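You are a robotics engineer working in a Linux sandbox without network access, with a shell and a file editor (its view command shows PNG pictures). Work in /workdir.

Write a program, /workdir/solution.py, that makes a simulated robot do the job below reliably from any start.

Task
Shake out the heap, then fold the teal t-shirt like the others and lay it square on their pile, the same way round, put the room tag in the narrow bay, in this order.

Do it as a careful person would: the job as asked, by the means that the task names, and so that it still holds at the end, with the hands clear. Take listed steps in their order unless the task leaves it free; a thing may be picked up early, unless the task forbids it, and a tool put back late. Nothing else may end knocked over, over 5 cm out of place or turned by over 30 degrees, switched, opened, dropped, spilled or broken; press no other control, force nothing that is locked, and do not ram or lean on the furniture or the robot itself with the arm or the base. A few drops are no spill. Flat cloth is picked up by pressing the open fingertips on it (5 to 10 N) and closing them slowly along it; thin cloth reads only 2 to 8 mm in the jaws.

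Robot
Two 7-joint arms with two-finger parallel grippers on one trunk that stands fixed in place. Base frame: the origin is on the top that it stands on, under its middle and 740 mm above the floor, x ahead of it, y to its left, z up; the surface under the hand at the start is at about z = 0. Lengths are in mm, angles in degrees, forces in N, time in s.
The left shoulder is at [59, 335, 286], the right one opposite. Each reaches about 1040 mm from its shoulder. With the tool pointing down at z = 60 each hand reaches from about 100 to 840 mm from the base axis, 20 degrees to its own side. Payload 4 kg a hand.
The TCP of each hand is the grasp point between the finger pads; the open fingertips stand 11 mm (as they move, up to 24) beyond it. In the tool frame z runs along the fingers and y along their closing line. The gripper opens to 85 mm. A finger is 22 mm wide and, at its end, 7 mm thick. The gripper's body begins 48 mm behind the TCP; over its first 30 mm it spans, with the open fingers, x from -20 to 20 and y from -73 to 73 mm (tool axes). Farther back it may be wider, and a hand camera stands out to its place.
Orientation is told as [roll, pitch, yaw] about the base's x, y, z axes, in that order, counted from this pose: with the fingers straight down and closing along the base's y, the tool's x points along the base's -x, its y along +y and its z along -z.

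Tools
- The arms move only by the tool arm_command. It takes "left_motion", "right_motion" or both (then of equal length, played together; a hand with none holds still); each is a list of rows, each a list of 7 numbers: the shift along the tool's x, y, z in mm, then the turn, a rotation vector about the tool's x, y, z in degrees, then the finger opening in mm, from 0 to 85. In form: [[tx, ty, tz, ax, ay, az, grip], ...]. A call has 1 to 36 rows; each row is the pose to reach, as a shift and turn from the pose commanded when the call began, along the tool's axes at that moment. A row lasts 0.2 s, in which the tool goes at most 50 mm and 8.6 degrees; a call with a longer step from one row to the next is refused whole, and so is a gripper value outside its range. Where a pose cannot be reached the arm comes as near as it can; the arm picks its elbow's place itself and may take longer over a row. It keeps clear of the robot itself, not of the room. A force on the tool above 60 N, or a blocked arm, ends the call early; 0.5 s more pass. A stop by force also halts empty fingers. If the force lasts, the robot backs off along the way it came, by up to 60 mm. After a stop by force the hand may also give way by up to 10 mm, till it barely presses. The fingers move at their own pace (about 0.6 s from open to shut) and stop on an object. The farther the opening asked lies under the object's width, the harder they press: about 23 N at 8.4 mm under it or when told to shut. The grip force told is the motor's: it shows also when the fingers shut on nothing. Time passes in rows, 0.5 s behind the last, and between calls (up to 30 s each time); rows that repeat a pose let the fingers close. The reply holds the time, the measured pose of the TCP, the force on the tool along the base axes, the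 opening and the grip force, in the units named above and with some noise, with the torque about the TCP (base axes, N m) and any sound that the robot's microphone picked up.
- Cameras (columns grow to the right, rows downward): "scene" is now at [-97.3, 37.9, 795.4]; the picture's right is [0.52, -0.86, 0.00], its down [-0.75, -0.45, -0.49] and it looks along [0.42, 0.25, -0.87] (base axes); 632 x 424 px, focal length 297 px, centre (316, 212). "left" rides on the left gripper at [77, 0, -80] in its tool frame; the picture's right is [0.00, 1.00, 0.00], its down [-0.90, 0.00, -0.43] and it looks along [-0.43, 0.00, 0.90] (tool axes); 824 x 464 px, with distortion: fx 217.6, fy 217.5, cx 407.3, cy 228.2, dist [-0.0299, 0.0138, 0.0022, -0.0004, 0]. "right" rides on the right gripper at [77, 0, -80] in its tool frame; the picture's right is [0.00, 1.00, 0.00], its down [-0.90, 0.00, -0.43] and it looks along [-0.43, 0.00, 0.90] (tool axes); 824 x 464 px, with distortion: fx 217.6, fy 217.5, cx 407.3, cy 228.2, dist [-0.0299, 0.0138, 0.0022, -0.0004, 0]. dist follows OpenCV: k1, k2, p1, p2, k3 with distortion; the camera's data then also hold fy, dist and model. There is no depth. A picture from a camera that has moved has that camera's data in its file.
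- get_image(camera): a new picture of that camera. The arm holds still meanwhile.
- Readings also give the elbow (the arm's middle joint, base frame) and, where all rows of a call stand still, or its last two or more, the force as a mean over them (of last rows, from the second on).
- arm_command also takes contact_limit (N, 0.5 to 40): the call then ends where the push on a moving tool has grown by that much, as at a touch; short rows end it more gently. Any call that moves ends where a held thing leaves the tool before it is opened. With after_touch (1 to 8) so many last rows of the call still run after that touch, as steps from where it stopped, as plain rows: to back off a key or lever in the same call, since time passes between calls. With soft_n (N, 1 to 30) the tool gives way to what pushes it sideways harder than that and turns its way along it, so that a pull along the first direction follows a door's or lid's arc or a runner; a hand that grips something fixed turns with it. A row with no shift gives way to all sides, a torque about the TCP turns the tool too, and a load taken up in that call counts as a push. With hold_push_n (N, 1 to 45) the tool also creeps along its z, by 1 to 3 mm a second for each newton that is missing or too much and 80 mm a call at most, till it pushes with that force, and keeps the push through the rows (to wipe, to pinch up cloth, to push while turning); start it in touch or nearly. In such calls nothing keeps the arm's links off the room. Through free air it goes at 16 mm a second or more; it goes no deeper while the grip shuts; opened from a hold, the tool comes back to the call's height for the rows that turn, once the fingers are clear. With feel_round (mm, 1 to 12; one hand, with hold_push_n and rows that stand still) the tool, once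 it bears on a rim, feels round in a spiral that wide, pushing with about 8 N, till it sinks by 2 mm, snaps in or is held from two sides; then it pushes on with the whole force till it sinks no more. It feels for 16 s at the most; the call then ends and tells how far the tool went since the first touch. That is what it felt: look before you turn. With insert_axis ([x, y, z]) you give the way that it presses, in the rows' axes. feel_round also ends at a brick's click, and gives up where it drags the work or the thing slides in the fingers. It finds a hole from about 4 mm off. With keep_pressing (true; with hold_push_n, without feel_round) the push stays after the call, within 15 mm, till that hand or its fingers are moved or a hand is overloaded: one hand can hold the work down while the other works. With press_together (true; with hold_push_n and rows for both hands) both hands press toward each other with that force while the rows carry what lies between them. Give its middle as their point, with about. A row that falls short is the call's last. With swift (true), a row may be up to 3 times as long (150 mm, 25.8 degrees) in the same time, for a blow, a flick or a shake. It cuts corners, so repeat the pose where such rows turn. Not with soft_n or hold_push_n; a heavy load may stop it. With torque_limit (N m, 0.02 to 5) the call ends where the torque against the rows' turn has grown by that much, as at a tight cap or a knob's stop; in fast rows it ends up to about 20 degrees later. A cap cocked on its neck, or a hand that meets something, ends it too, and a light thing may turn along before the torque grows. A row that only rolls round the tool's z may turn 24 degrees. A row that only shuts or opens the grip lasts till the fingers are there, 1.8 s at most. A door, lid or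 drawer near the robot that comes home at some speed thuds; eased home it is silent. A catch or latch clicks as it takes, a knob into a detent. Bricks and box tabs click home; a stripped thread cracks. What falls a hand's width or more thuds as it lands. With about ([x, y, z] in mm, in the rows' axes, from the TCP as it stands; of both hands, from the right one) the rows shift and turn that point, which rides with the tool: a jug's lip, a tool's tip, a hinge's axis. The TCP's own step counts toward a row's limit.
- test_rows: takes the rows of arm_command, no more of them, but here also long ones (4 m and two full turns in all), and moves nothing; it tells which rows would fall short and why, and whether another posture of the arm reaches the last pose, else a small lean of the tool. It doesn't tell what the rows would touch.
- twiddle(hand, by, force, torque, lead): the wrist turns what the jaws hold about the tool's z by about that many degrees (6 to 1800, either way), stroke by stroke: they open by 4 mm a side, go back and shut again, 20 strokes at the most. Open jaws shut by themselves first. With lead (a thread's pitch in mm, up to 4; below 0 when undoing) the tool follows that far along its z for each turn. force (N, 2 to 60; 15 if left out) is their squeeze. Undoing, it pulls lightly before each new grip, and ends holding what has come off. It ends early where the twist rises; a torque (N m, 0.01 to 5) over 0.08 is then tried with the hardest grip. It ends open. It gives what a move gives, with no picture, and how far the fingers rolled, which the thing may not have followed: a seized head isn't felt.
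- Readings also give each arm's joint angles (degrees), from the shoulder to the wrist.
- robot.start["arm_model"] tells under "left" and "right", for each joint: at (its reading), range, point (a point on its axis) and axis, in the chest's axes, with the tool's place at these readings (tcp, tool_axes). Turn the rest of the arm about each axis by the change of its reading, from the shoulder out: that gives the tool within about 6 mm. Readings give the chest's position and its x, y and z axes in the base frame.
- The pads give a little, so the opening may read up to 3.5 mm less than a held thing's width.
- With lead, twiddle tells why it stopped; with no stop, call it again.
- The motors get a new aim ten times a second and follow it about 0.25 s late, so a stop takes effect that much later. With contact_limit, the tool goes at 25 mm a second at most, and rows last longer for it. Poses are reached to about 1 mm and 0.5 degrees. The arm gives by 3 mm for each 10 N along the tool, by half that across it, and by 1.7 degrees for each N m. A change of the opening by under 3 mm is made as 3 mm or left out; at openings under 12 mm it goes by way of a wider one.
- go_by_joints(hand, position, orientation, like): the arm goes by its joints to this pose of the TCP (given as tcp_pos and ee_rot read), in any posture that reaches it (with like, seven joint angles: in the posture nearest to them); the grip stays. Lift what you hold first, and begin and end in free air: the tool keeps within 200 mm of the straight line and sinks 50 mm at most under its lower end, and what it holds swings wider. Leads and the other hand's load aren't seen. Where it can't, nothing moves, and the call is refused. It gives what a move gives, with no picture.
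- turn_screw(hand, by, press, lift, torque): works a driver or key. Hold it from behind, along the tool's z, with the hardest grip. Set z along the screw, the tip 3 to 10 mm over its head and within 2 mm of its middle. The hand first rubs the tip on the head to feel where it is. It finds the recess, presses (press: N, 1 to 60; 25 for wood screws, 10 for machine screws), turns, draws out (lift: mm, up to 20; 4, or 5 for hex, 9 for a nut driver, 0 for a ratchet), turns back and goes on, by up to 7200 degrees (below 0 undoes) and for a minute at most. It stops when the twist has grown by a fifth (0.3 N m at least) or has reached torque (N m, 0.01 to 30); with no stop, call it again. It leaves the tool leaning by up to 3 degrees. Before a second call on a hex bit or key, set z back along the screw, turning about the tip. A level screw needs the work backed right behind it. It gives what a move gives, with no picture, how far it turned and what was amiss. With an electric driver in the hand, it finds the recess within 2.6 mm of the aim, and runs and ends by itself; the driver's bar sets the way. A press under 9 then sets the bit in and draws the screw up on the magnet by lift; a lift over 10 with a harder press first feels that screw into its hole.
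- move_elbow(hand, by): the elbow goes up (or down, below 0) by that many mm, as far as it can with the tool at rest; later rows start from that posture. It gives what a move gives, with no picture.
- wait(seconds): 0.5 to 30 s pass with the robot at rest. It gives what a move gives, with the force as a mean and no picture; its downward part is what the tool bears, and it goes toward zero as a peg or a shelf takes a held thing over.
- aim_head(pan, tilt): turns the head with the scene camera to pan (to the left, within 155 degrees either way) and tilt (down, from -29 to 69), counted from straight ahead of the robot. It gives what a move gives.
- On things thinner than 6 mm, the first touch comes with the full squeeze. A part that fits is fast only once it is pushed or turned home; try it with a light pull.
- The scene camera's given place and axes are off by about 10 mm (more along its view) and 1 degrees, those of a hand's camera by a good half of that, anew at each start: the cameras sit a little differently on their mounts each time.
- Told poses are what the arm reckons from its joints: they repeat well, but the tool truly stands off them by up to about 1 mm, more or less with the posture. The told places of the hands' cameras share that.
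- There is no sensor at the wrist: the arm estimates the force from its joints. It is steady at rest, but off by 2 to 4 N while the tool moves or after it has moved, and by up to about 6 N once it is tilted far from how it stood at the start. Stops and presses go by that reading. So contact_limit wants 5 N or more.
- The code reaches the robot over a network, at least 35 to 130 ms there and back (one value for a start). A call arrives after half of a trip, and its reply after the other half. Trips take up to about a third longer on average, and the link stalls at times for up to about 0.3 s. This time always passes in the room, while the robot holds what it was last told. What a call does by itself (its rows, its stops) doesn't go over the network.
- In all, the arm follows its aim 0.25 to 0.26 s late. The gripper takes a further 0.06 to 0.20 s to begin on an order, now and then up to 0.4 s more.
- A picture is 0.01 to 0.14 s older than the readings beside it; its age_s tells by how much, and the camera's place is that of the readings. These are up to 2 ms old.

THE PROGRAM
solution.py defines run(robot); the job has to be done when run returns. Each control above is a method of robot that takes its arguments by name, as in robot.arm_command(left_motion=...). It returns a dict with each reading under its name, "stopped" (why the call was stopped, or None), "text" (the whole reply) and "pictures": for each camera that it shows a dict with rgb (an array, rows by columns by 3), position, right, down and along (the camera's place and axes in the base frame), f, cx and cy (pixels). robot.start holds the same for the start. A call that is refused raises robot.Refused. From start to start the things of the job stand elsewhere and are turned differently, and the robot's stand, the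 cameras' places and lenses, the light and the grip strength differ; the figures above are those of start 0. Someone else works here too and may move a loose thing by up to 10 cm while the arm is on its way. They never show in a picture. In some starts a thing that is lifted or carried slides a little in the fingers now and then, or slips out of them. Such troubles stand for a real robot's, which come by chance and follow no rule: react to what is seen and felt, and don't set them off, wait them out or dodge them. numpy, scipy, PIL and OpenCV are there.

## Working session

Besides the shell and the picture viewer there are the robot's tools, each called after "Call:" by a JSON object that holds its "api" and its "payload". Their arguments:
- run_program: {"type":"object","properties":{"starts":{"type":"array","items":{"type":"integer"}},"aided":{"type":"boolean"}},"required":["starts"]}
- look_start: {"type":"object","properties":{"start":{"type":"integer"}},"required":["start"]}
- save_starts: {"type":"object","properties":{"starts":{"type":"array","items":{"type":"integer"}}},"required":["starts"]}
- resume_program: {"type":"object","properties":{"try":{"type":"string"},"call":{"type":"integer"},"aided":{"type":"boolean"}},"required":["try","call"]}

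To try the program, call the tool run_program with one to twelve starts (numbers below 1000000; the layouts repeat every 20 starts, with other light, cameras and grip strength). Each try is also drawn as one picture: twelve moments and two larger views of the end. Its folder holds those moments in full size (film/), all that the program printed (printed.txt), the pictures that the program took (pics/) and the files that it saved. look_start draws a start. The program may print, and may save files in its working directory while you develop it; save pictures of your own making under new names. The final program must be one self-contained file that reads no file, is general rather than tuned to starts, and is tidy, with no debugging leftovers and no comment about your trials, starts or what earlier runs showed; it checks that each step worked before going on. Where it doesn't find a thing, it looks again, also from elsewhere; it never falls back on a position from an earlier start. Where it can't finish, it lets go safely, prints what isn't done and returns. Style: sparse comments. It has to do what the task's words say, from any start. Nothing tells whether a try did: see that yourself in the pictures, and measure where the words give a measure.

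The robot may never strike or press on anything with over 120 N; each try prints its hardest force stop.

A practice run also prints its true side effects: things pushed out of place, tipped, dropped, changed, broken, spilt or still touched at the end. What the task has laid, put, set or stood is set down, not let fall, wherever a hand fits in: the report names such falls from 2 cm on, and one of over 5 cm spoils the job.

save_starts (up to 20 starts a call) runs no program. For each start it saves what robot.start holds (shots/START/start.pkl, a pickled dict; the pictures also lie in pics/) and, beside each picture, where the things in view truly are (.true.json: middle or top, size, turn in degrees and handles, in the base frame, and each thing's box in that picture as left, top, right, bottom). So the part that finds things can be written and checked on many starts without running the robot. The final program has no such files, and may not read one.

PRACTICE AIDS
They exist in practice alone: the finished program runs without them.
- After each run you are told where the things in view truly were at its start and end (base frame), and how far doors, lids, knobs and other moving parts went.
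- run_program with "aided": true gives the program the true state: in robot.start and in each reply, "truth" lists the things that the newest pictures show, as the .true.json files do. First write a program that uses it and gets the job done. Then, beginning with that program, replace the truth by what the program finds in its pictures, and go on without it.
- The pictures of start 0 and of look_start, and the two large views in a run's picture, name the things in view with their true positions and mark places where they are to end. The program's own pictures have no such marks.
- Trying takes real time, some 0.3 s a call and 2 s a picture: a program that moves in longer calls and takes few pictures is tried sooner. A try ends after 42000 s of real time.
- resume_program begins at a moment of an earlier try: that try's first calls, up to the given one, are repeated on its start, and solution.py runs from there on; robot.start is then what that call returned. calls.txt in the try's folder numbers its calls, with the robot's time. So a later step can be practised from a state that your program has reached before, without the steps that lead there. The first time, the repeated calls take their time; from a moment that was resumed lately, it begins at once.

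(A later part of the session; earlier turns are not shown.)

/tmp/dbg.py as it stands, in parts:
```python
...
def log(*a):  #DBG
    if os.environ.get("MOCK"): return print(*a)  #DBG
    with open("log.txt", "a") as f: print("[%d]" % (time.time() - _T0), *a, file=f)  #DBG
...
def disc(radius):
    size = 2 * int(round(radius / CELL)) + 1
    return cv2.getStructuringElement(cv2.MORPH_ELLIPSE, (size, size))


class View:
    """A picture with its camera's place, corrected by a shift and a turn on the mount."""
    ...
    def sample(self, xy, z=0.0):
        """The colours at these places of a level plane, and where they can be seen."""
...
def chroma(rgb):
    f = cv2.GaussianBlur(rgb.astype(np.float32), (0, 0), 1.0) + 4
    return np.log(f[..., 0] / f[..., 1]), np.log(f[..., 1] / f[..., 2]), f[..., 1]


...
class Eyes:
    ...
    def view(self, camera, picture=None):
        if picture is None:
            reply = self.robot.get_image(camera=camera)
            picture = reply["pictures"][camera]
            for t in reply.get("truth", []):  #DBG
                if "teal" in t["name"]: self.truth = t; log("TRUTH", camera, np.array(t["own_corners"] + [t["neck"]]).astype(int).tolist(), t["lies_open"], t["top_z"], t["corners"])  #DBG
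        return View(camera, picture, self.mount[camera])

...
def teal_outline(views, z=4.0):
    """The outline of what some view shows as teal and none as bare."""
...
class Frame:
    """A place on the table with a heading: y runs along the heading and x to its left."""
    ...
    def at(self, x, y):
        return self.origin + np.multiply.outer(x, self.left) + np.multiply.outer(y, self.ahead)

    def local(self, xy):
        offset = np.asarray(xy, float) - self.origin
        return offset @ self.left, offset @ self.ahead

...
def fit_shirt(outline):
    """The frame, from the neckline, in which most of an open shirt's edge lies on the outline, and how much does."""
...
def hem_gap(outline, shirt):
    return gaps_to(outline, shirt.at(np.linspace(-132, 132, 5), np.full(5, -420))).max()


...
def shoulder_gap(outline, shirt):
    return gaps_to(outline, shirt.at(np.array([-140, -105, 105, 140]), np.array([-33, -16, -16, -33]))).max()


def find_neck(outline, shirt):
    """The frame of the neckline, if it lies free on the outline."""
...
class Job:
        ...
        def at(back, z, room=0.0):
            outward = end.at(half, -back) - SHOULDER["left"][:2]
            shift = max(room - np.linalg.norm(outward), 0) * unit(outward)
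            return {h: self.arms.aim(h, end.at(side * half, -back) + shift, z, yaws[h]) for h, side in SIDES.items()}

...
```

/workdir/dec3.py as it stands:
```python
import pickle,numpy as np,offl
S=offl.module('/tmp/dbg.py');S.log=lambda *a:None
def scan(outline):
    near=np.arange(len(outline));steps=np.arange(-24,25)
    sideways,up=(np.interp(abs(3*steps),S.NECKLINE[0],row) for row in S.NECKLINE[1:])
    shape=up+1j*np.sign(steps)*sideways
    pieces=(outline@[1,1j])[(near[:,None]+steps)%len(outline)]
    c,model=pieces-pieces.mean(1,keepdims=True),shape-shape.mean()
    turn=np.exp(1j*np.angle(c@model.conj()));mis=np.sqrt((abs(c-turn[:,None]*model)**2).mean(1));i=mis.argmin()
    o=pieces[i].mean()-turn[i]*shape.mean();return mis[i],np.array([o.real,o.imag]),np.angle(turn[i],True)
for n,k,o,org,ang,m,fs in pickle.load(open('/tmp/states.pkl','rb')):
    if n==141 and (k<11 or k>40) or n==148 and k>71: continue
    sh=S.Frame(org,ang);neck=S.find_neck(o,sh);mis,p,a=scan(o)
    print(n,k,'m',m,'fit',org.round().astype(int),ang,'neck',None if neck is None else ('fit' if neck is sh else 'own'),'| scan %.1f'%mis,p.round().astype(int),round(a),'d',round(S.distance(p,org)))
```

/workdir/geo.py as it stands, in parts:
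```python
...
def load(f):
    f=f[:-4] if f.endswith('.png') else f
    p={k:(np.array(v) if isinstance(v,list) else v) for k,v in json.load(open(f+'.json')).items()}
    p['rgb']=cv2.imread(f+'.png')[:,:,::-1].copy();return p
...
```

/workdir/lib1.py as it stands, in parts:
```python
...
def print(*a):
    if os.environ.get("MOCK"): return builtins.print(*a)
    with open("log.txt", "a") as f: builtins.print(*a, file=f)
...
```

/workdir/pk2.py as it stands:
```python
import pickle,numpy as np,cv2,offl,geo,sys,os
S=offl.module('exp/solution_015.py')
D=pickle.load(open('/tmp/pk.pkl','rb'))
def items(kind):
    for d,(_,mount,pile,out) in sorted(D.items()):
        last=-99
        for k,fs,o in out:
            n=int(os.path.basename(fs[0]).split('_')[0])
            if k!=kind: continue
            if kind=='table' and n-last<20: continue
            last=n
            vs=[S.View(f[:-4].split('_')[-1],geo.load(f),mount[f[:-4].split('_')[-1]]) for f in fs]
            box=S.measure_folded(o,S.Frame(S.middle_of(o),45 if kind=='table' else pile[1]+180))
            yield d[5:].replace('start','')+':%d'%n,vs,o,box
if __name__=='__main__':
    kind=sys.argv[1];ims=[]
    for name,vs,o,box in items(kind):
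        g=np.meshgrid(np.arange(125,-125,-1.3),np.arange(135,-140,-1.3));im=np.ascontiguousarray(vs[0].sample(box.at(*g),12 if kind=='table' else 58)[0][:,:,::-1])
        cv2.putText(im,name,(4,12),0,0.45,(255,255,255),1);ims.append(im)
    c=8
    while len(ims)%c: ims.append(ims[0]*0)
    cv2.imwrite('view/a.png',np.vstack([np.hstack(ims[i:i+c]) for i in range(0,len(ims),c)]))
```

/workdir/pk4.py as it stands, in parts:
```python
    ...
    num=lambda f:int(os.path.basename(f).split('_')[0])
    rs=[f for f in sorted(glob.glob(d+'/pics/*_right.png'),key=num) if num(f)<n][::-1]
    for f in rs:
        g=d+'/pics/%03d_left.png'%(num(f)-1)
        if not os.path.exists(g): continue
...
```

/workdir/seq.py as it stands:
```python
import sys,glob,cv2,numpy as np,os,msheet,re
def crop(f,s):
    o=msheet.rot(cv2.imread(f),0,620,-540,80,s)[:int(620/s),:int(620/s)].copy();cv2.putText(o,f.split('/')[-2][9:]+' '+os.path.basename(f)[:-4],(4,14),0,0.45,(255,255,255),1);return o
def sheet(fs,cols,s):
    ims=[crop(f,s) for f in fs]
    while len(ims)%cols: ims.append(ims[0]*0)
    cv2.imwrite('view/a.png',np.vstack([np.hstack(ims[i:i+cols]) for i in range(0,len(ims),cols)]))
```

View /workdir/view/a.png

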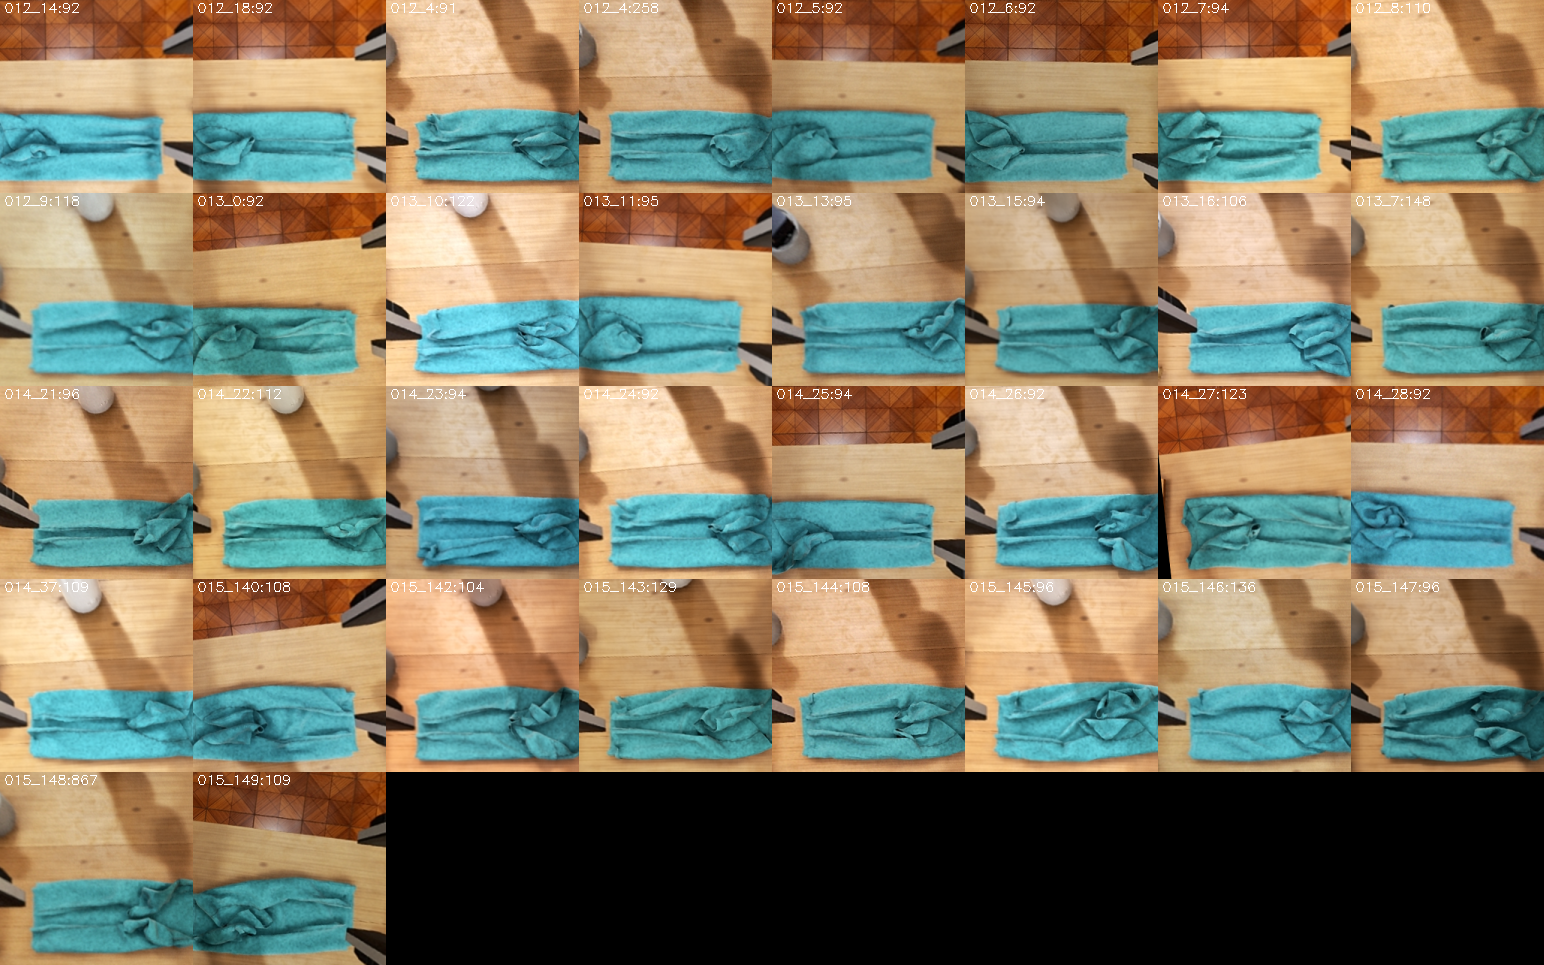

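```bash
cd /workdir && ls exp; diff <(grep -v '#DBG' runs/014_start21/solution.py) <(grep -v '#DBG' exp/solution_015.py) | head -150; grep -h VARIANT runs/014_start*/log.txt runs/013_start*/log.txt
```

```text
e1.py
e2.py
e3.py
e4.py
e5.py
motion_old.py
necks.pkl
outl.pkl
solution_015.py
src_009
src_010
src_011
src_012
src_013
src_014
src_015
358,361d357
< def area_of(outline):
<     return cv2.contourArea(outline.astype(np.float32))
< 
< 
546c542,543
<     ridge = np.clip(light - cv2.GaussianBlur(light, (0, 0), 3), -0.12, 0.12) * cv2.erode(seen.astype(np.uint8), disc(12))
---
>     ridge = np.clip(light - cv2.GaussianBlur(light, (0, 0), 3), -0.12, 0.12)
>     ridge *= cv2.erode(seen.astype(np.uint8), disc(12))
678,679c675,676
<     lines = np.array([np.polyfit(y[part], x[part], 1) for part in (flanks & (x > x.mean()), flanks & (x < x.mean()))])
<     slope, offset = lines.mean(0)
---
>     left = x > x[flanks].mean()
>     slope, offset = np.mean([np.polyfit(y[part], x[part], 1) for part in (flanks & left, flanks & ~left)], 0)
685c682,683
< Pinch = namedtuple("Pinch", "xy way opening scoop", defaults=(38.0, 0.0))  # the finger at xy stays, the other comes from way
---
> # One finger stays at xy; the other comes from that way, leaning by the scoop.
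> Pinch = namedtuple("Pinch", "xy way opening scoop", defaults=(38.0, 0.0))
692c690
< EDGES = {"hem": (400, (-15, -10)), "shoulders": (380, (0, -30)), "side": (330, (0, -35))}  # length of the hang, place
---
> EDGES = {"hem": (400, (-15, -10)), "shoulders": (380, (0, -30)), "side": (330, (0, -35))}  # hang, place
709,710c707,708
<     return {h: Pinch(box.at(side * CORNER, y[abs(x - side * CORNER) < 8].max(initial=0) - depth), box.ahead, opening, scoop)
<             for h, side in SIDES.items()}
---
>     ends = {h: y[abs(x - side * CORNER) < 8].max(initial=0) for h, side in SIDES.items()}
>     return {h: Pinch(box.at(side * CORNER, ends[h] - depth), box.ahead, opening, scoop) for h, side in SIDES.items()}
818c816
<     def survey(self, centre, name, z=4.0, height=345.0):
---
>     def survey(self, centre, z=4.0, height=345.0):
823c821,822
<         arms.reach({h: [self.risen(h), arms.aim(h, spots[h], height, yaws[h], 85 if h == "left" else 50)] for h in HANDS})
---
>         grips = {"left": 85, "right": 50}
>         arms.reach({h: [self.risen(h), arms.aim(h, spots[h], height, yaws[h], grips[h])] for h in HANDS})
890,892c889,892
<             arms.go({h: [arms.aim(h, z=high[h]), arms.aim(h, spots[h], high[h]),
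<                          arms.aim(h, spots[h] + 110 * self.work.ahead, 12 if arms.width(h) < 20 else 0)] for h in holding})
<         arms.go({h: [arms.aim(h, grip=max(arms.width(h) + 10, 50), lean=arms.pose[h][LEAN])] * 3 for h in HANDS}, ease=False)
---
>             low = {h: arms.aim(h, spots[h] + 110 * self.work.ahead, 12 if arms.width(h) < 20 else 0) for h in holding}
>             arms.go({h: [arms.aim(h, z=high[h]), arms.aim(h, spots[h], high[h]), low[h]] for h in holding})
>         opened = {h: arms.aim(h, grip=max(arms.width(h) + 10, 50), lean=arms.pose[h][LEAN]) for h in HANDS}
>         arms.go({h: [pose] * 3 for h, pose in opened.items()}, ease=False)
916c916,917
<             return [start + np.r_[step * ahead, np.linalg.norm(step) * up + rise * min(0.35 + 3 * ahead, 1), 0, 0, 0, 0]
---
>             far = np.linalg.norm(step)
>             return [start + np.r_[step * ahead, far * up + rise * min(0.35 + 3 * ahead, 1), 0, 0, 0, 0]
955,956c956,957
<         self.carry({"left": [arms.aim("left", start + 60 * inward, 225), arms.aim("left", start + 0.25 * (high - start), 490)]
<                     + shaken(arms.aim("left", high, 555)) + descent[:1]}, pace=80)
---
>         ascent = [arms.aim("left", start + 60 * inward, 225), arms.aim("left", start + 0.25 * (high - start), 490)]
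>         self.carry({"left": ascent + shaken(arms.aim("left", high, 555)) + descent[:1]}, pace=80)
969,971c970,973
<         self.pinch({"right": along_edge(outline, i, inward, 40)}, [({"right": end.at(-205, y)}, turn) for y in (0, -340)], 2)
<         span = distance(arms.xy("left"), arms.xy("right"))
<         self.lay(end, 0.485 * span, 300, {"left": arms.pose["left"][YAW] - 45, "right": arms.pose["right"][YAW] + turn})
---
>         later = [({"right": end.at(-205, y)}, turn) for y in (0, -340)]
>         self.pinch({"right": along_edge(outline, i, inward, 40)}, later, 2)
>         yaws = {"left": arms.pose["left"][YAW] - 45, "right": arms.pose["right"][YAW] + turn}
>         self.lay(end, 0.485 * distance(arms.xy("left"), arms.xy("right")), 300, yaws)
1025c1027
<         for _ in range(VAR["rounds"]):
---
>         for _ in range(14):
1029c1031
<                 outline, views = self.survey(self.work.at(0, -215), "open")
---
>                 outline, views = self.survey(self.work.at(0, -215))
1047a1050,1061
>     def side_edges(self, shirt, x, y, side):
>         """Where the sleeve and the hem's corner can be taken on one side, as x outwards and y."""
>         sleeve = np.where((y > -200) & (y < -15), x - 0.25 * abs(y + 150), -999).argmax()
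>         hem = max(y[np.where(y < -320, x - 0.35 * y, -999).argmax()], 22 - shirt.length)
>         stance = np.r_[0, shirt.angle + 180, 0, -20 * shirt.ahead]
>         while hem < -340 and crowding({"right": np.r_[shirt.at(side * 150, hem), stance]}).any():
>             hem += 8
>         edges = {"left": (x[sleeve] - 5, y[sleeve] + 5), "right": (x[abs(y - hem) < 12].max(initial=0), hem)}
>         if side < 0:  # both fingers have to stand on the table
>             edges = {h: (min(x, self.table.local(shirt.at(0, y))[0] - 22), y) for h, (x, y) in edges.items()}
>         return edges
> 
1050c1064
<         crease, way = self.pile.width / 2 + VAR["crease"], side * shirt.left
---
>         crease, way = self.pile.width / 2 - 5, side * shirt.left
1056,1063c1070
<             sleeve = np.where((y > -200) & (y < -15), x - 0.25 * abs(y + 150), -999).argmax()
<             hem = max(y[np.where(y < -320, x - 0.35 * y, -999).argmax()], 22 - shirt.length)
<             while hem < -340 and crowding({"right": np.r_[shirt.at(side * 150, hem), 0, shirt.angle + 180, 0, -20 * shirt.ahead]}).any():
<                 hem += 8
<             edges = {"left": (x[sleeve] - 5, y[sleeve] + 5), "right": (x[abs(y - hem) < 12].max(initial=0), hem)}
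<             if side < 0:  # both fingers have to stand on the table
<                 edges = {h: (min(x, self.table.local(shirt.at(0, y))[0] - 22), y) for h, (x, y) in edges.items()}
<             edges = {h: e for h, e in edges.items() if e[0] > crease + 20}
---
>             edges = {h: e for h, e in self.side_edges(shirt, x, y, side).items() if e[0] > crease + 20}
1065a1073,1075
>             pinches = {h: Pinch(shirt.at(side * (x - 27), y), way, 38, 4 * attempt) for h, (x, y) in edges.items()}
>             across = {h: max(2 * (x - 29 - crease) + 16 * (h == "right"), 30) for h, (x, y) in edges.items()}
>             back = {"left": way + 0.15 * shirt.ahead, "right": way}  # the slant draws the shoulder in
1067,1070c1077,1079
<                 self.pinch({h: Pinch(shirt.at(side * (e[0] - 27), e[1]), way, 38, 4 * attempt) for h, e in edges.items()})
<                 across = {h: max(2 * (e[0] - 29 - crease) + VAR["hem"] * (h == "right"), 30) for h, e in edges.items()}
<                 self.turn_over({h: -far * (way + VAR["tilt"] * (h == "left") * shirt.ahead) for h, far in across.items()}, 8)
<             outline, _ = self.survey(shirt.at(0, -215), "side", 7)
---
>                 self.pinch(pinches)
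>                 self.turn_over({h: -far * back[h] for h, far in across.items()}, 8)
>             outline, _ = self.survey(shirt.at(0, -215), 7)
1075c1084
<         for attempt in range(3):
---
>         for attempt in range(5):
1079c1088
<             pinches = corner_pinches(strip, outline, 32, 42, 4 * attempt)
---
>             pinches = corner_pinches(strip, outline, 32 + 8 * attempt, 42 + 8 * attempt, min(4 * attempt, 8))
1085c1094
<                 outline, _ = self.survey(strip.origin, "side", 7)
---
>                 outline, _ = self.survey(strip.origin, 7)
1091,1092c1100,1101
<     def measure_package(self, frame, outline):
<         """The folded shirt's box, headed towards its fold, if it is like those on the pile."""
---
>     def measure_package(self, frame, outline, growth=0):
>         """The folded shirt's box, headed towards its fold, if it will be like those on the pile."""
1094,1096c1103
<         x, y = package.local(outline)
<         full = area_of(outline) / package.length / package.width
<         if abs(package.length - self.pile.length - 10) > 30 or abs(package.width - self.pile.width - 5) > 28:
---
>         if max(abs(package.length - self.pile.length - 10), abs(package.width + growth - self.pile.width - 7)) > 25:
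1108c1115,1116
<         self.pinch(pinches, [({h: goal.at(x, y - back) for h, (x, y) in spots.items()}, turn) for back in (0, hang)], floor + 5)
---
>         later = [({h: goal.at(x, y - back) for h, (x, y) in spots.items()}, turn) for back in (0, hang)]
>         self.pinch(pinches, later, floor + 5)
1116c1124,1125
<             return turned({h: goal.at(x, y - back) for h, (x, y) in spots.items()}, z, wrap(goal.angle - package.angle))
---
[0] VARIANT {'rounds': 14, 'crease': -8, 'hem': 10, 'tilt': 0.0, 'tries': 1}
[0] VARIANT {'rounds': 14, 'crease': -8, 'hem': 10, 'tilt': 0.0, 'tries': 1}
[0] VARIANT {'rounds': 14, 'crease': -8, 'hem': 10, 'tilt': 0.0, 'tries': 1}
[0] VARIANT {'rounds': 14, 'crease': -8, 'hem': 10, 'tilt': 0.0, 'tries': 1}
[0] VARIANT {'rounds': 14, 'crease': -8, 'hem': 10, 'tilt': 0.0, 'tries': 1}
[0] VARIANT {'rounds': 14, 'crease': -8, 'hem': 10, 'tilt': 0.0, 'tries': 1}
[0] VARIANT {'rounds': 14, 'crease': -8, 'hem': 10, 'tilt': 0.0, 'tries': 1}
[0] VARIANT {'rounds': 14, 'crease': -8, 'hem': 10, 'tilt': 0.0, 'tries': 1}
[0] VARIANT {'rounds': 14, 'crease': -8, 'hem': 10, 'tilt': 0.0, 'tries': 1}
[0] VARIANT {'rounds': 14, 'crease': -8, 'hem': 10, 'tilt': 0.0, 'tries': 1}
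[0] VARIANT {'half': 128, 'rounds': 11, 'crease': -8, 'hem': 10, 'depth': 30, 'bite': 20, 'far': 0, 'head': 190, 'scoop': 10, 'drag': 0.15, 'slack': 1.2, 'over': 16, 'tol': 20, 'tries': 2, 'baylook': 130}
[0] VARIANT {'half': 128, 'rounds': 8, 'crease': -8, 'hem': 10, 'depth': 30, 'bite': 20, 'far': 0, 'head': 190, 'scoop': 10, 'drag': 0.15, 'slack': 1.2, 'over': 16, 'tol': 20, 'tries': 2, 'baylook': 130, 'spoil': 'strip'}
[0] VARIANT {'half': 128, 'rounds': 11, 'crease': -8, 'hem': 10, 'depth': 30, 'bite': 20, 'far': 1, 'head': 190, 'scoop': 10, 'drag': 0.15, 'slack': 1.2, 'over': 16, 'tol': 20, 'tries': 2, 'baylook': 130}
[0] VARIANT {'half': 128, 'rounds': 11, 'crease': -8, 'hem': 10, 'depth': 30, 'bite': 20, 'far': 1, 'head': 190, 'scoop': 10, 'drag': 0.15, 'slack': 1.2, 'over': 16, 'tol': 20, 'tries': 2, 'baylook': 130}
[0] VARIANT {'half': 128, 'rounds': 8, 'crease': -8, 'hem': 10, 'depth': 30, 'bite': 20, 'far': 1, 'head': 190, 'scoop': 10, 'drag': 0.15, 'slack': 1.2, 'over': 16, 'tol': 20, 'tries': 1, 'baylook': 130, 'spoil': 'flip'}
[0] VARIANT {'half': 128, 'rounds': 11, 'crease': -8, 'hem': 10, 'depth': 30, 'bite': 20, 'far': 0, 'head': 190, 'scoop': 10, 'drag': 0.15, 'slack': 1.2, 'over': 16, 'tol': 20, 'tries': 2, 'baylook': 130}
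[0] VARIANT {'half': 128, 'rounds': 11, 'crease': -8, 'hem': 10, 'depth': 30, 'bite': 20, 'far': 1, 'head': 190, 'scoop': 10, 'drag': 0.15, 'slack': 1.2, 'over': 16, 'tol': 20, 'tries': 2, 'baylook': 130}
[0] VARIANT {'half': 128, 'rounds': 11, 'crease': -8, 'hem': 10, 'depth': 30, 'bite': 20, 'far': 1, 'head': 190, 'scoop': 10, 'drag': 0.15, 'slack': 1.2, 'over': 16, 'tol': 20, 'tries': 2, 'baylook': 130}
[0] VARIANT {'half': 128, 'rounds': 8, 'crease': -8, 'hem': 10, 'depth': 30, 'bite': 20, 'far': 1, 'head': 190, 'scoop': 10, 'drag': 0.15, 'slack': 1.2, 'over': 16, 'tol': 20, 'tries': 2, 'baylook': 130, 'spoil': 'strip'}
[0] VARIANT {'half': 128, 'rounds': 8, 'crease': -8, 'hem': 10, 'depth': 30, 'bite': 20, 'far': 0, 'head': 190, 'scoop': 10, 'drag': 0.15, 'slack': 1.2, 'over': 16, 'tol': 20, 'tries': 1, 'baylook': 130, 'spoil': 'flip'}
```

```bash
cd /workdir && cat > pk5.py <<'E'
import pk2,numpy as np,cv2
S=pk2.S;rows={}
for name,vs,o,box in pk2.items('pile'):
    x,y=box.local(o)
    st=[85,45,0,-45,-85]
    L=[x[abs(y-a)<6].max() for a in st];R=[x[abs(y-a)<6].min() for a in st]
    w=np.array(L)-R
    r=cv2.minAreaRect(o.astype(np.float32))[1]
    print(name,'widths fold..collar',w.round().astype(int),'rect %.0f x %.0f'%(max(r),min(r)),'fill %.3f'%(cv2.contourArea(o.astype(np.float32))/r[0]/r[1]))
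    rows.setdefault(name[:3],[]).append(np.r_[w,max(r),min(r),cv2.contourArea(o.astype(np.float32))/r[0]/r[1]*100])
for k,v in rows.items(): print(k,np.mean(v,0).round(1),np.std(v,0).round(1))
E
python pk5.py | tail -24
```

```text
013_16:129 widths fold..collar [180 186 194 203 206] rect 224 x 206 fill 0.864
013_7:169 widths fold..collar [185 189 196 204 205] rect 229 x 207 fill 0.893
014_21:117 widths fold..collar [172 184 188 192 180] rect 221 x 192 fill 0.895
014_22:135 widths fold..collar [173 178 184 186 181] rect 224 x 190 fill 0.904
014_23:116 widths fold..collar [181 188 195 201 198] rect 226 x 202 fill 0.909
014_24:116 widths fold..collar [186 196 205 210 211] rect 236 x 211 fill 0.906
014_25:117 widths fold..collar [169 183 191 194 202] rect 217 x 201 fill 0.891
014_26:116 widths fold..collar [178 185 190 198 201] rect 219 x 204 fill 0.893
014_27:145 widths fold..collar [187 192 202 206 204] rect 233 x 208 fill 0.875
014_28:116 widths fold..collar [185 189 194 201 199] rect 226 x 202 fill 0.913
014_37:130 widths fold..collar [176 179 190 194 193] rect 227 x 195 fill 0.905
015_140:130 widths fold..collar [196 196 200 207 203] rect 229 x 208 fill 0.914
015_142:125 widths fold..collar [179 187 191 193 183] rect 224 x 194 fill 0.896
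015_143:152 widths fold..collar [183 190 195 194 192] rect 220 x 195 fill 0.917
015_144:130 widths fold..collar [195 203 208 205 202] rect 229 x 210 fill 0.894
015_145:117 widths fold..collar [196 202 206 205 197] rect 224 x 208 fill 0.908
015_146:159 widths fold..collar [196 196 196 200 198] rect 222 x 203 fill 0.899
015_147:120 widths fold..collar [193 203 207 206 183] rect 223 x 212 fill 0.864
015_148:887 widths fold..collar [185 188 190 190 188] rect 217 x 193 fill 0.908
015_149:131 widths fold..collar [197 196 200 202 195] rect 233 x 202 fill 0.910
012 [178.4 184.2 191.6 196.4 193.6 227.6 198.8  89.2] [6.2 4.6 4.6 4.1 6.8 6.3 5.5 2.3]
013 [182.4 187.4 193.5 200.5 202.6 224.  203.6  88.9] [6.2 4.5 4.4 6.4 8.2 2.6 8.  2.2]
014 [178.5 185.8 193.3 198.1 196.8 225.3 200.6  89.9] [6.2 5.4 6.3 7.  9.7 5.9 6.7 1.1]
015 [191.2 195.8 199.3 200.3 193.6 224.5 202.7  90.1] [6.4 5.9 6.4 5.9 7.1 4.5 6.8 1.5]
```

```bash
cd /workdir && python - <<'E'
import seq,glob
a=sorted(glob.glob('runs/015_start141/s0*_o*.jpg'))[:14]
b=sorted(glob.glob('runs/015_start148/s0*_o*.jpg'))
print(len(b))
seq.sheet(a+b[:6]+b[-14:-6],7,2.8)
E
python dec3.py | head -80
```

```text
49
141 12 m 558 fit [424 -58] 258 neck own | scan 1.1 [438 -33] -92 d 28
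141 14 m 570 fit [425 -54] 260 neck own | scan 1.4 [441 -32] -91 d 27
141 16 m 546 fit [432 -52] 262 neck own | scan 1.2 [442 -31] -89 d 23
141 18 m 600 fit [427 -39] 264 neck own | scan 1.8 [434 -30] -94 d 12
141 20 m 606 fit [451 -43] 268 neck None | scan 3.4 [452 -31] -83 d 13
141 22 m 576 fit [436 -45] 266 neck own | scan 1.8 [435 -37] -89 d 8
141 24 m 564 fit [439 -49] 266 neck own | scan 2.2 [440 -37] -85 d 12
141 26 m 630 fit [439 -50] 266 neck own | scan 3.1 [439 -39] -86 d 11
141 28 m 600 fit [450 -20] 272 neck own | scan 1.2 [452 -21] -88 d 2
141 30 m 672 fit [452 -48] 268 neck None | scan 3.5 [367 325] 39 d 382
141 32 m 618 fit [455 -43] 268 neck None | scan 3.3 [376 320] 33 d 371
141 34 m 624 fit [437 -25] 268 neck own | scan 1.4 [439 -25] -94 d 1
141 36 m 654 fit [442 -52] 266 neck None | scan 3.6 [563 111] 49 d 203
141 38 m 642 fit [434 -28] 266 neck own | scan 1.1 [440 -26] -94 d 6
141 40 m 672 fit [446 -30] 268 neck own | scan 1.6 [442 -30] -91 d 4
148 2 m 570 fit [223 146] 188 neck None | scan 2.7 [297 164] 160 d 76
148 4 m 432 fit [787 341] 32 neck None | scan 3.2 [569   2] -86 d 403
148 6 m 666 fit [524 -45] 280 neck own | scan 1.7 [535 -42] -81 d 12
148 8 m 690 fit [526 -25] 280 neck own | scan 1.3 [534 -20] -80 d 9
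148 10 m 480 fit [503 428] 90 neck None | scan 3.1 [350 120] -180 d 344
148 12 m 516 fit [809 264] 30 neck None | scan 3.1 [468  22] -143 d 418
148 13 m 492 fit [684 142] 348 neck None | scan 4.8 [606 103] 46 d 87
148 15 m 474 fit [776 157] 358 neck None | scan 3.1 [431 200] 12 d 347
148 17 m 528 fit [723  93] 348 neck None | scan 3.7 [334 259] 170 d 424
148 18 m 630 fit [227 -63] 218 neck None | scan 3.0 [507 208] 43 d 389
148 20 m 942 fit [440 -65] 264 neck own | scan 1.3 [446 -67] -95 d 6
148 22 m 906 fit [442 -54] 266 neck own | scan 0.8 [445 -52] -93 d 4
148 24 m 888 fit [448 -51] 268 neck own | scan 0.7 [451 -50] -91 d 3
148 26 m 372 fit [729 419] 32 neck None | scan 2.2 [463 225] 42 d 329
148 28 m 756 fit [484 -56] 272 neck own | scan 1.2 [490 -49] -84 d 10
148 30 m 726 fit [505 -51] 276 neck own | scan 1.7 [506 -44] -81 d 7
148 32 m 744 fit [551 -30] 282 neck fit | scan 3.1 [383 280] 31 d 353
148 34 m 672 fit [491 -59] 276 neck own | scan 1.7 [493 -51] -83 d 8
148 36 m 642 fit [509 -41] 280 neck own | scan 1.6 [512 -35] -75 d 6
148 38 m 732 fit [522 -49] 278 neck own | scan 2.0 [528 -34] -75 d 17
148 40 m 642 fit [549 -27] 282 neck own | scan 2.9 [541 -28] -77 d 8
148 42 m 636 fit [599  -3] 292 neck fit | scan 3.5 [374 273] 34 d 356
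148 44 m 558 fit [634  18] 296 neck None | scan 2.8 [624 -17] -53 d 37
148 46 m 438 fit [509 405] 82 neck None | scan 2.4 [331 275] 177 d 220
148 48 m 480 fit [730 121] 352 neck None | scan 2.7 [370 291] 40 d 398
148 49 m 468 fit [499 415] 84 neck None | scan 2.7 [356 290] 46 d 190
148 51 m 498 fit [716  97] 352 neck None | scan 3.0 [327 280] 171 d 431
148 52 m 516 fit [718  99] 352 neck None | scan 3.4 [323 265] 171 d 428
148 53 m 600 fit [247 282] 132 neck None | scan 2.6 [ 422 -110] -49 d 430
148 54 m 588 fit [255 292] 130 neck None | scan 2.6 [ 424 -109] -49 d 435
148 55 m 666 fit [ 598 -129] 312 neck None | scan 3.6 [321 -16] -132 d 300
148 57 m 462 fit [ 266 -168] 228 neck None | scan 2.4 [525 -23] -109 d 297
148 58 m 474 fit [ 269 -169] 230 neck None | scan 2.6 [522 -17] -106 d 295
148 59 m 468 fit [ 280 -180] 232 neck None | scan 2.6 [523 -14] -104 d 293
148 60 m 468 fit [ 274 -174] 232 neck None | scan 2.5 [524 -15] -105 d 296
148 62 m 462 fit [ 259 -142] 226 neck None | scan 2.9 [509   0] -111 d 288
148 64 m 678 fit [461 -63] 266 neck own | scan 2.7 [452 -61] -90 d 9
148 66 m 570 fit [453 -50] 266 neck own | scan 2.4 [455 -48] -88 d 3
148 68 m 582 fit [442 -67] 266 neck own | scan 1.9 [437 -64] -90 d 6
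148 70 m 570 fit [439 -65] 270 neck own | scan 1.6 [438 -64] -88 d 2
```

View /workdir/view/a.png

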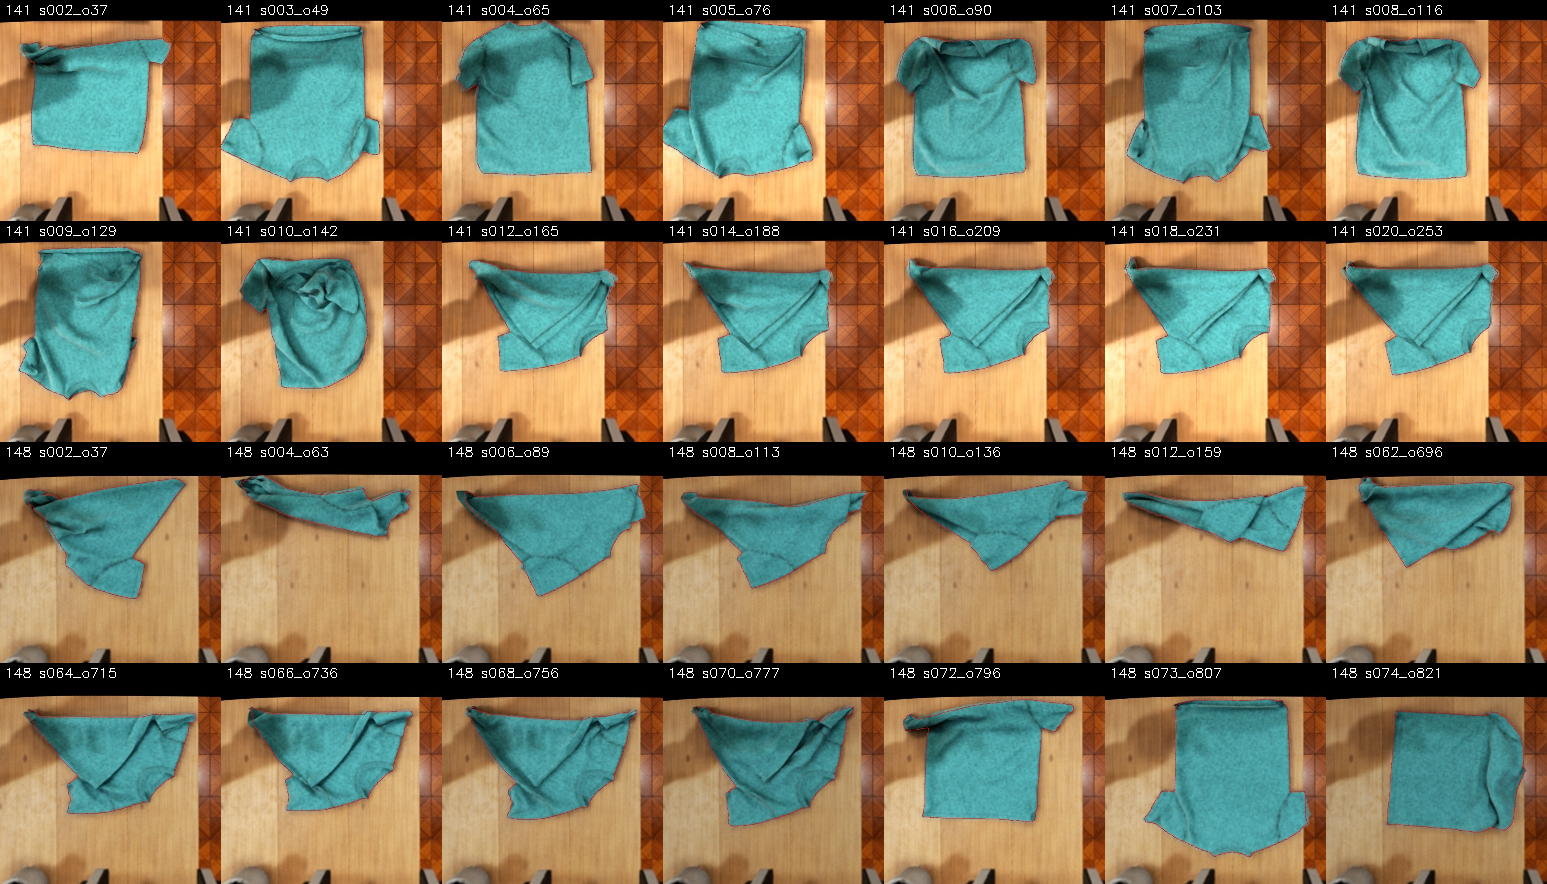

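```bash
cd /workdir && cat > pk6.py <<'E'
import pk2,numpy as np,cv2,glob,os,geo
S=pk2.S;ims=[]
def creased(view,box,z,margin,t):
    x,y=np.meshgrid(np.arange(-130,131,1.5),np.arange(-150,151,1.5))
    rgb,seen=view.sample(box.at(x,y),z)
    valley=cv2.morphologyEx(np.log(S.chroma(rgb)[2]),cv2.MORPH_BLACKHAT,S.disc(9))
    inside=(abs(x)<box.width/2-margin)&(y>70-box.length/2)&(y<box.length/2-margin)&seen
    return int((valley[inside]>t).sum()*2.25)
for kind,z in (('table',12),('pile',58)):
    R=[(name,[creased(vs[0],box,z,m,t) for m,t in ((15,.3),(20,.3),(15,.4),(20,.4),(15,.5))]) for name,vs,o,box in pk2.items(kind)]
    for r in sorted(R,key=lambda r:-r[1][0])[:7]: print(kind,*r)
for name,vs,o,box in pk2.items('table'):
    d='runs/'+name.split(':')[0].replace('_','_start');n=int(name.split(':')[1]);mount=pk2.D[d][1]
    num=lambda f:int(os.path.basename(f).split('_')[0])
    for f in [f for f in sorted(glob.glob(d+'/pics/*_right.png'),key=num) if num(f)<n][::-1]:
        g=d+'/pics/%03d_left.png'%(num(f)-1)
        if not os.path.exists(g): continue
        pv=[S.View(c,geo.load(h),mount[c]) for c,h in (('left',g),('right',f))];oo=S.teal_outline(pv,4)
        xx,yy=S.Frame((0,0),45).local(oo)
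        if np.ptp(xx[abs(yy-yy.min()-100)<30])>285: break
    sh,m=S.fit_shirt(oo);q=[]
    for v in pv:
        x,y=np.meshgrid(np.arange(-250,251,1.5),np.arange(-450,40,1.5));rgb,seen=v.sample(sh.at(x,y),4)
        valley=cv2.morphologyEx(np.log(S.chroma(rgb)[2]),cv2.MORPH_BLACKHAT,S.disc(9))
        inside=(abs(x)<145)&(y>-400)&(y<-50)&seen
        q.append([int((valley[inside]>t).sum()*2.25) for t in (0.2,0.3,0.45)])
    neck=S.find_neck(oo,sh)
    print(name,'open',q,'m',m,'sg %.0f %.0f'%(S.shoulder_gap(oo,sh),S.shoulder_gap(oo,neck or sh)),'hem %.0f'%S.hem_gap(oo,sh),'area',int(cv2.contourArea(oo.astype(np.float32))/100))
    im=cv2.resize(rgb[::-1,::-1,::-1],None,fx=.57,fy=.57,interpolation=cv2.INTER_AREA).copy();cv2.putText(im,name,(4,12),0,0.45,(255,255,255),1);ims.append(im)
c=8
while len(ims)%c: ims.append(ims[0]*0)
cv2.imwrite('view/a.png',np.vstack([np.hstack(ims[i:i+c]) for i in range(0,len(ims),c)]))
E
python pk6.py
```

```text
table 015_147:96 [1131, 1035, 402, 321, 90]
table 015_149:109 [688, 663, 171, 171, 33]
table 015_142:104 [411, 310, 135, 72, 33]
table 012_7:94 [288, 288, 90, 90, 6]
table 014_26:92 [279, 279, 96, 96, 18]
table 014_21:96 [222, 72, 193, 58, 137]
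table 014_22:112 [200, 200, 101, 101, 36]
pile 015_147:120 [1305, 895, 1050, 684, 821]
pile 012_7:118 [209, 209, 65, 65, 0]
pile 012_14:115 [11, 0, 6, 0, 0]
pile 015_142:125 [9, 0, 0, 0, 0]
pile 012_18:114 [0, 0, 0, 0, 0]
pile 012_4:115 [0, 0, 0, 0, 0]
pile 012_4:279 [0, 0, 0, 0, 0]
012_14:92 open [[742, 247, 87], [778, 414, 72]] m 1164 sg 5 11 hem 4 area 1339
012_18:92 open [[1660, 731, 83], [1482, 526, 99]] m 1176 sg 3 12 hem 5 area 1358
012_4:91 open [[2873, 1309, 211], [3026, 1469, 180]] m 1116 sg 2 7 hem 7 area 1344
012_4:258 open [[2961, 1635, 542], [3501, 2031, 596]] m 1218 sg 5 22 hem 6 area 1363
012_5:92 open [[2513, 1102, 261], [2533, 1226, 447]] m 1320 sg 3 12 hem 10 area 1400
012_6:92 open [[949, 110, 0], [1588, 459, 63]] m 1212 sg 6 9 hem 7 area 1370
012_7:94 open [[3489, 1176, 456], [3732, 1408, 396]] m 930 sg 10 11 hem 8 area 1292
012_8:110 open [[2511, 1082, 344], [2781, 1680, 897]] m 1140 sg 5 6 hem 11 area 1347
012_9:118 open [[2508, 895, 184], [3021, 1685, 614]] m 1068 sg 5 16 hem 10 area 1334
013_0:92 open [[2002, 589, 33], [2034, 393, 51]] m 996 sg 3 16 hem 9 area 1335
013_10:122 open [[2225, 1089, 641], [2304, 1050, 360]] m 1068 sg 3 9 hem 12 area 1317
013_11:95 open [[1885, 657, 195], [2835, 1527, 677]] m 1224 sg 4 9 hem 6 area 1373
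013_13:95 open [[2016, 778, 18], [2785, 1761, 924]] m 1236 sg 8 18 hem 3 area 1372
013_15:94 open [[1588, 515, 38], [2279, 947, 240]] m 1098 sg 2 17 hem 8 area 1338
013_16:106 open [[3051, 1426, 400], [3822, 2054, 927]] m 1104 sg 5 7 hem 9 area 1359
013_7:148 open [[3141, 1316, 407], [4207, 1982, 510]] m 912 sg 5 15 hem 16 area 1312
014_21:96 open [[618, 90, 0], [690, 83, 0]] m 1302 sg 4 19 hem 7 area 1357
014_22:112 open [[2151, 436, 33], [2367, 1035, 326]] m 936 sg 4 16 hem 15 area 1323
014_23:94 open [[2583, 724, 252], [2605, 726, 180]] m 990 sg 4 10 hem 20 area 1329
014_24:92 open [[3667, 2207, 1071], [3739, 2333, 990]] m 1080 sg 3 13 hem 7 area 1326
014_25:94 open [[468, 108, 15], [945, 225, 49]] m 1272 sg 6 15 hem 5 area 1382
014_26:92 open [[3692, 2058, 787], [3730, 2214, 726]] m 1182 sg 6 11 hem 13 area 1342
014_27:123 open [[2067, 931, 202], [2324, 1089, 456]] m 948 sg 3 3 hem 4 area 1327
014_28:92 open [[1116, 380, 36], [1064, 409, 47]] m 1206 sg 6 17 hem 5 area 1375
014_37:109 open [[702, 245, 24], [924, 330, 33]] m 1266 sg 6 22 hem 9 area 1363
015_140:108 open [[1419, 335, 0], [870, 123, 0]] m 990 sg 4 13 hem 5 area 1351
015_142:104 open [[753, 216, 38], [630, 130, 18]] m 1290 sg 5 9 hem 5 area 1378
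015_143:129 open [[1037, 234, 11], [1217, 198, 0]] m 1020 sg 11 20 hem 4 area 1346
015_144:108 open [[1901, 420, 29], [2261, 438, 13]] m 1122 sg 8 15 hem 10 area 1365
015_145:96 open [[3825, 945, 245], [4727, 2081, 540]] m 942 sg 4 4 hem 13 area 1313
015_146:136 open [[587, 112, 4], [258, 9, 0]] m 1254 sg 2 9 hem 6 area 1355
015_147:96 open [[6367, 3012, 994], [6745, 3469, 1086]] m 1020 sg 4 16 hem 14 area 1326
015_148:867 open [[2013, 600, 56], [1671, 506, 74]] m 1188 sg 6 11 hem 10 area 1354
015_149:109 open [[1739, 472, 150], [3102, 978, 204]] m 870 sg 6 6 hem 13 area 1314
```

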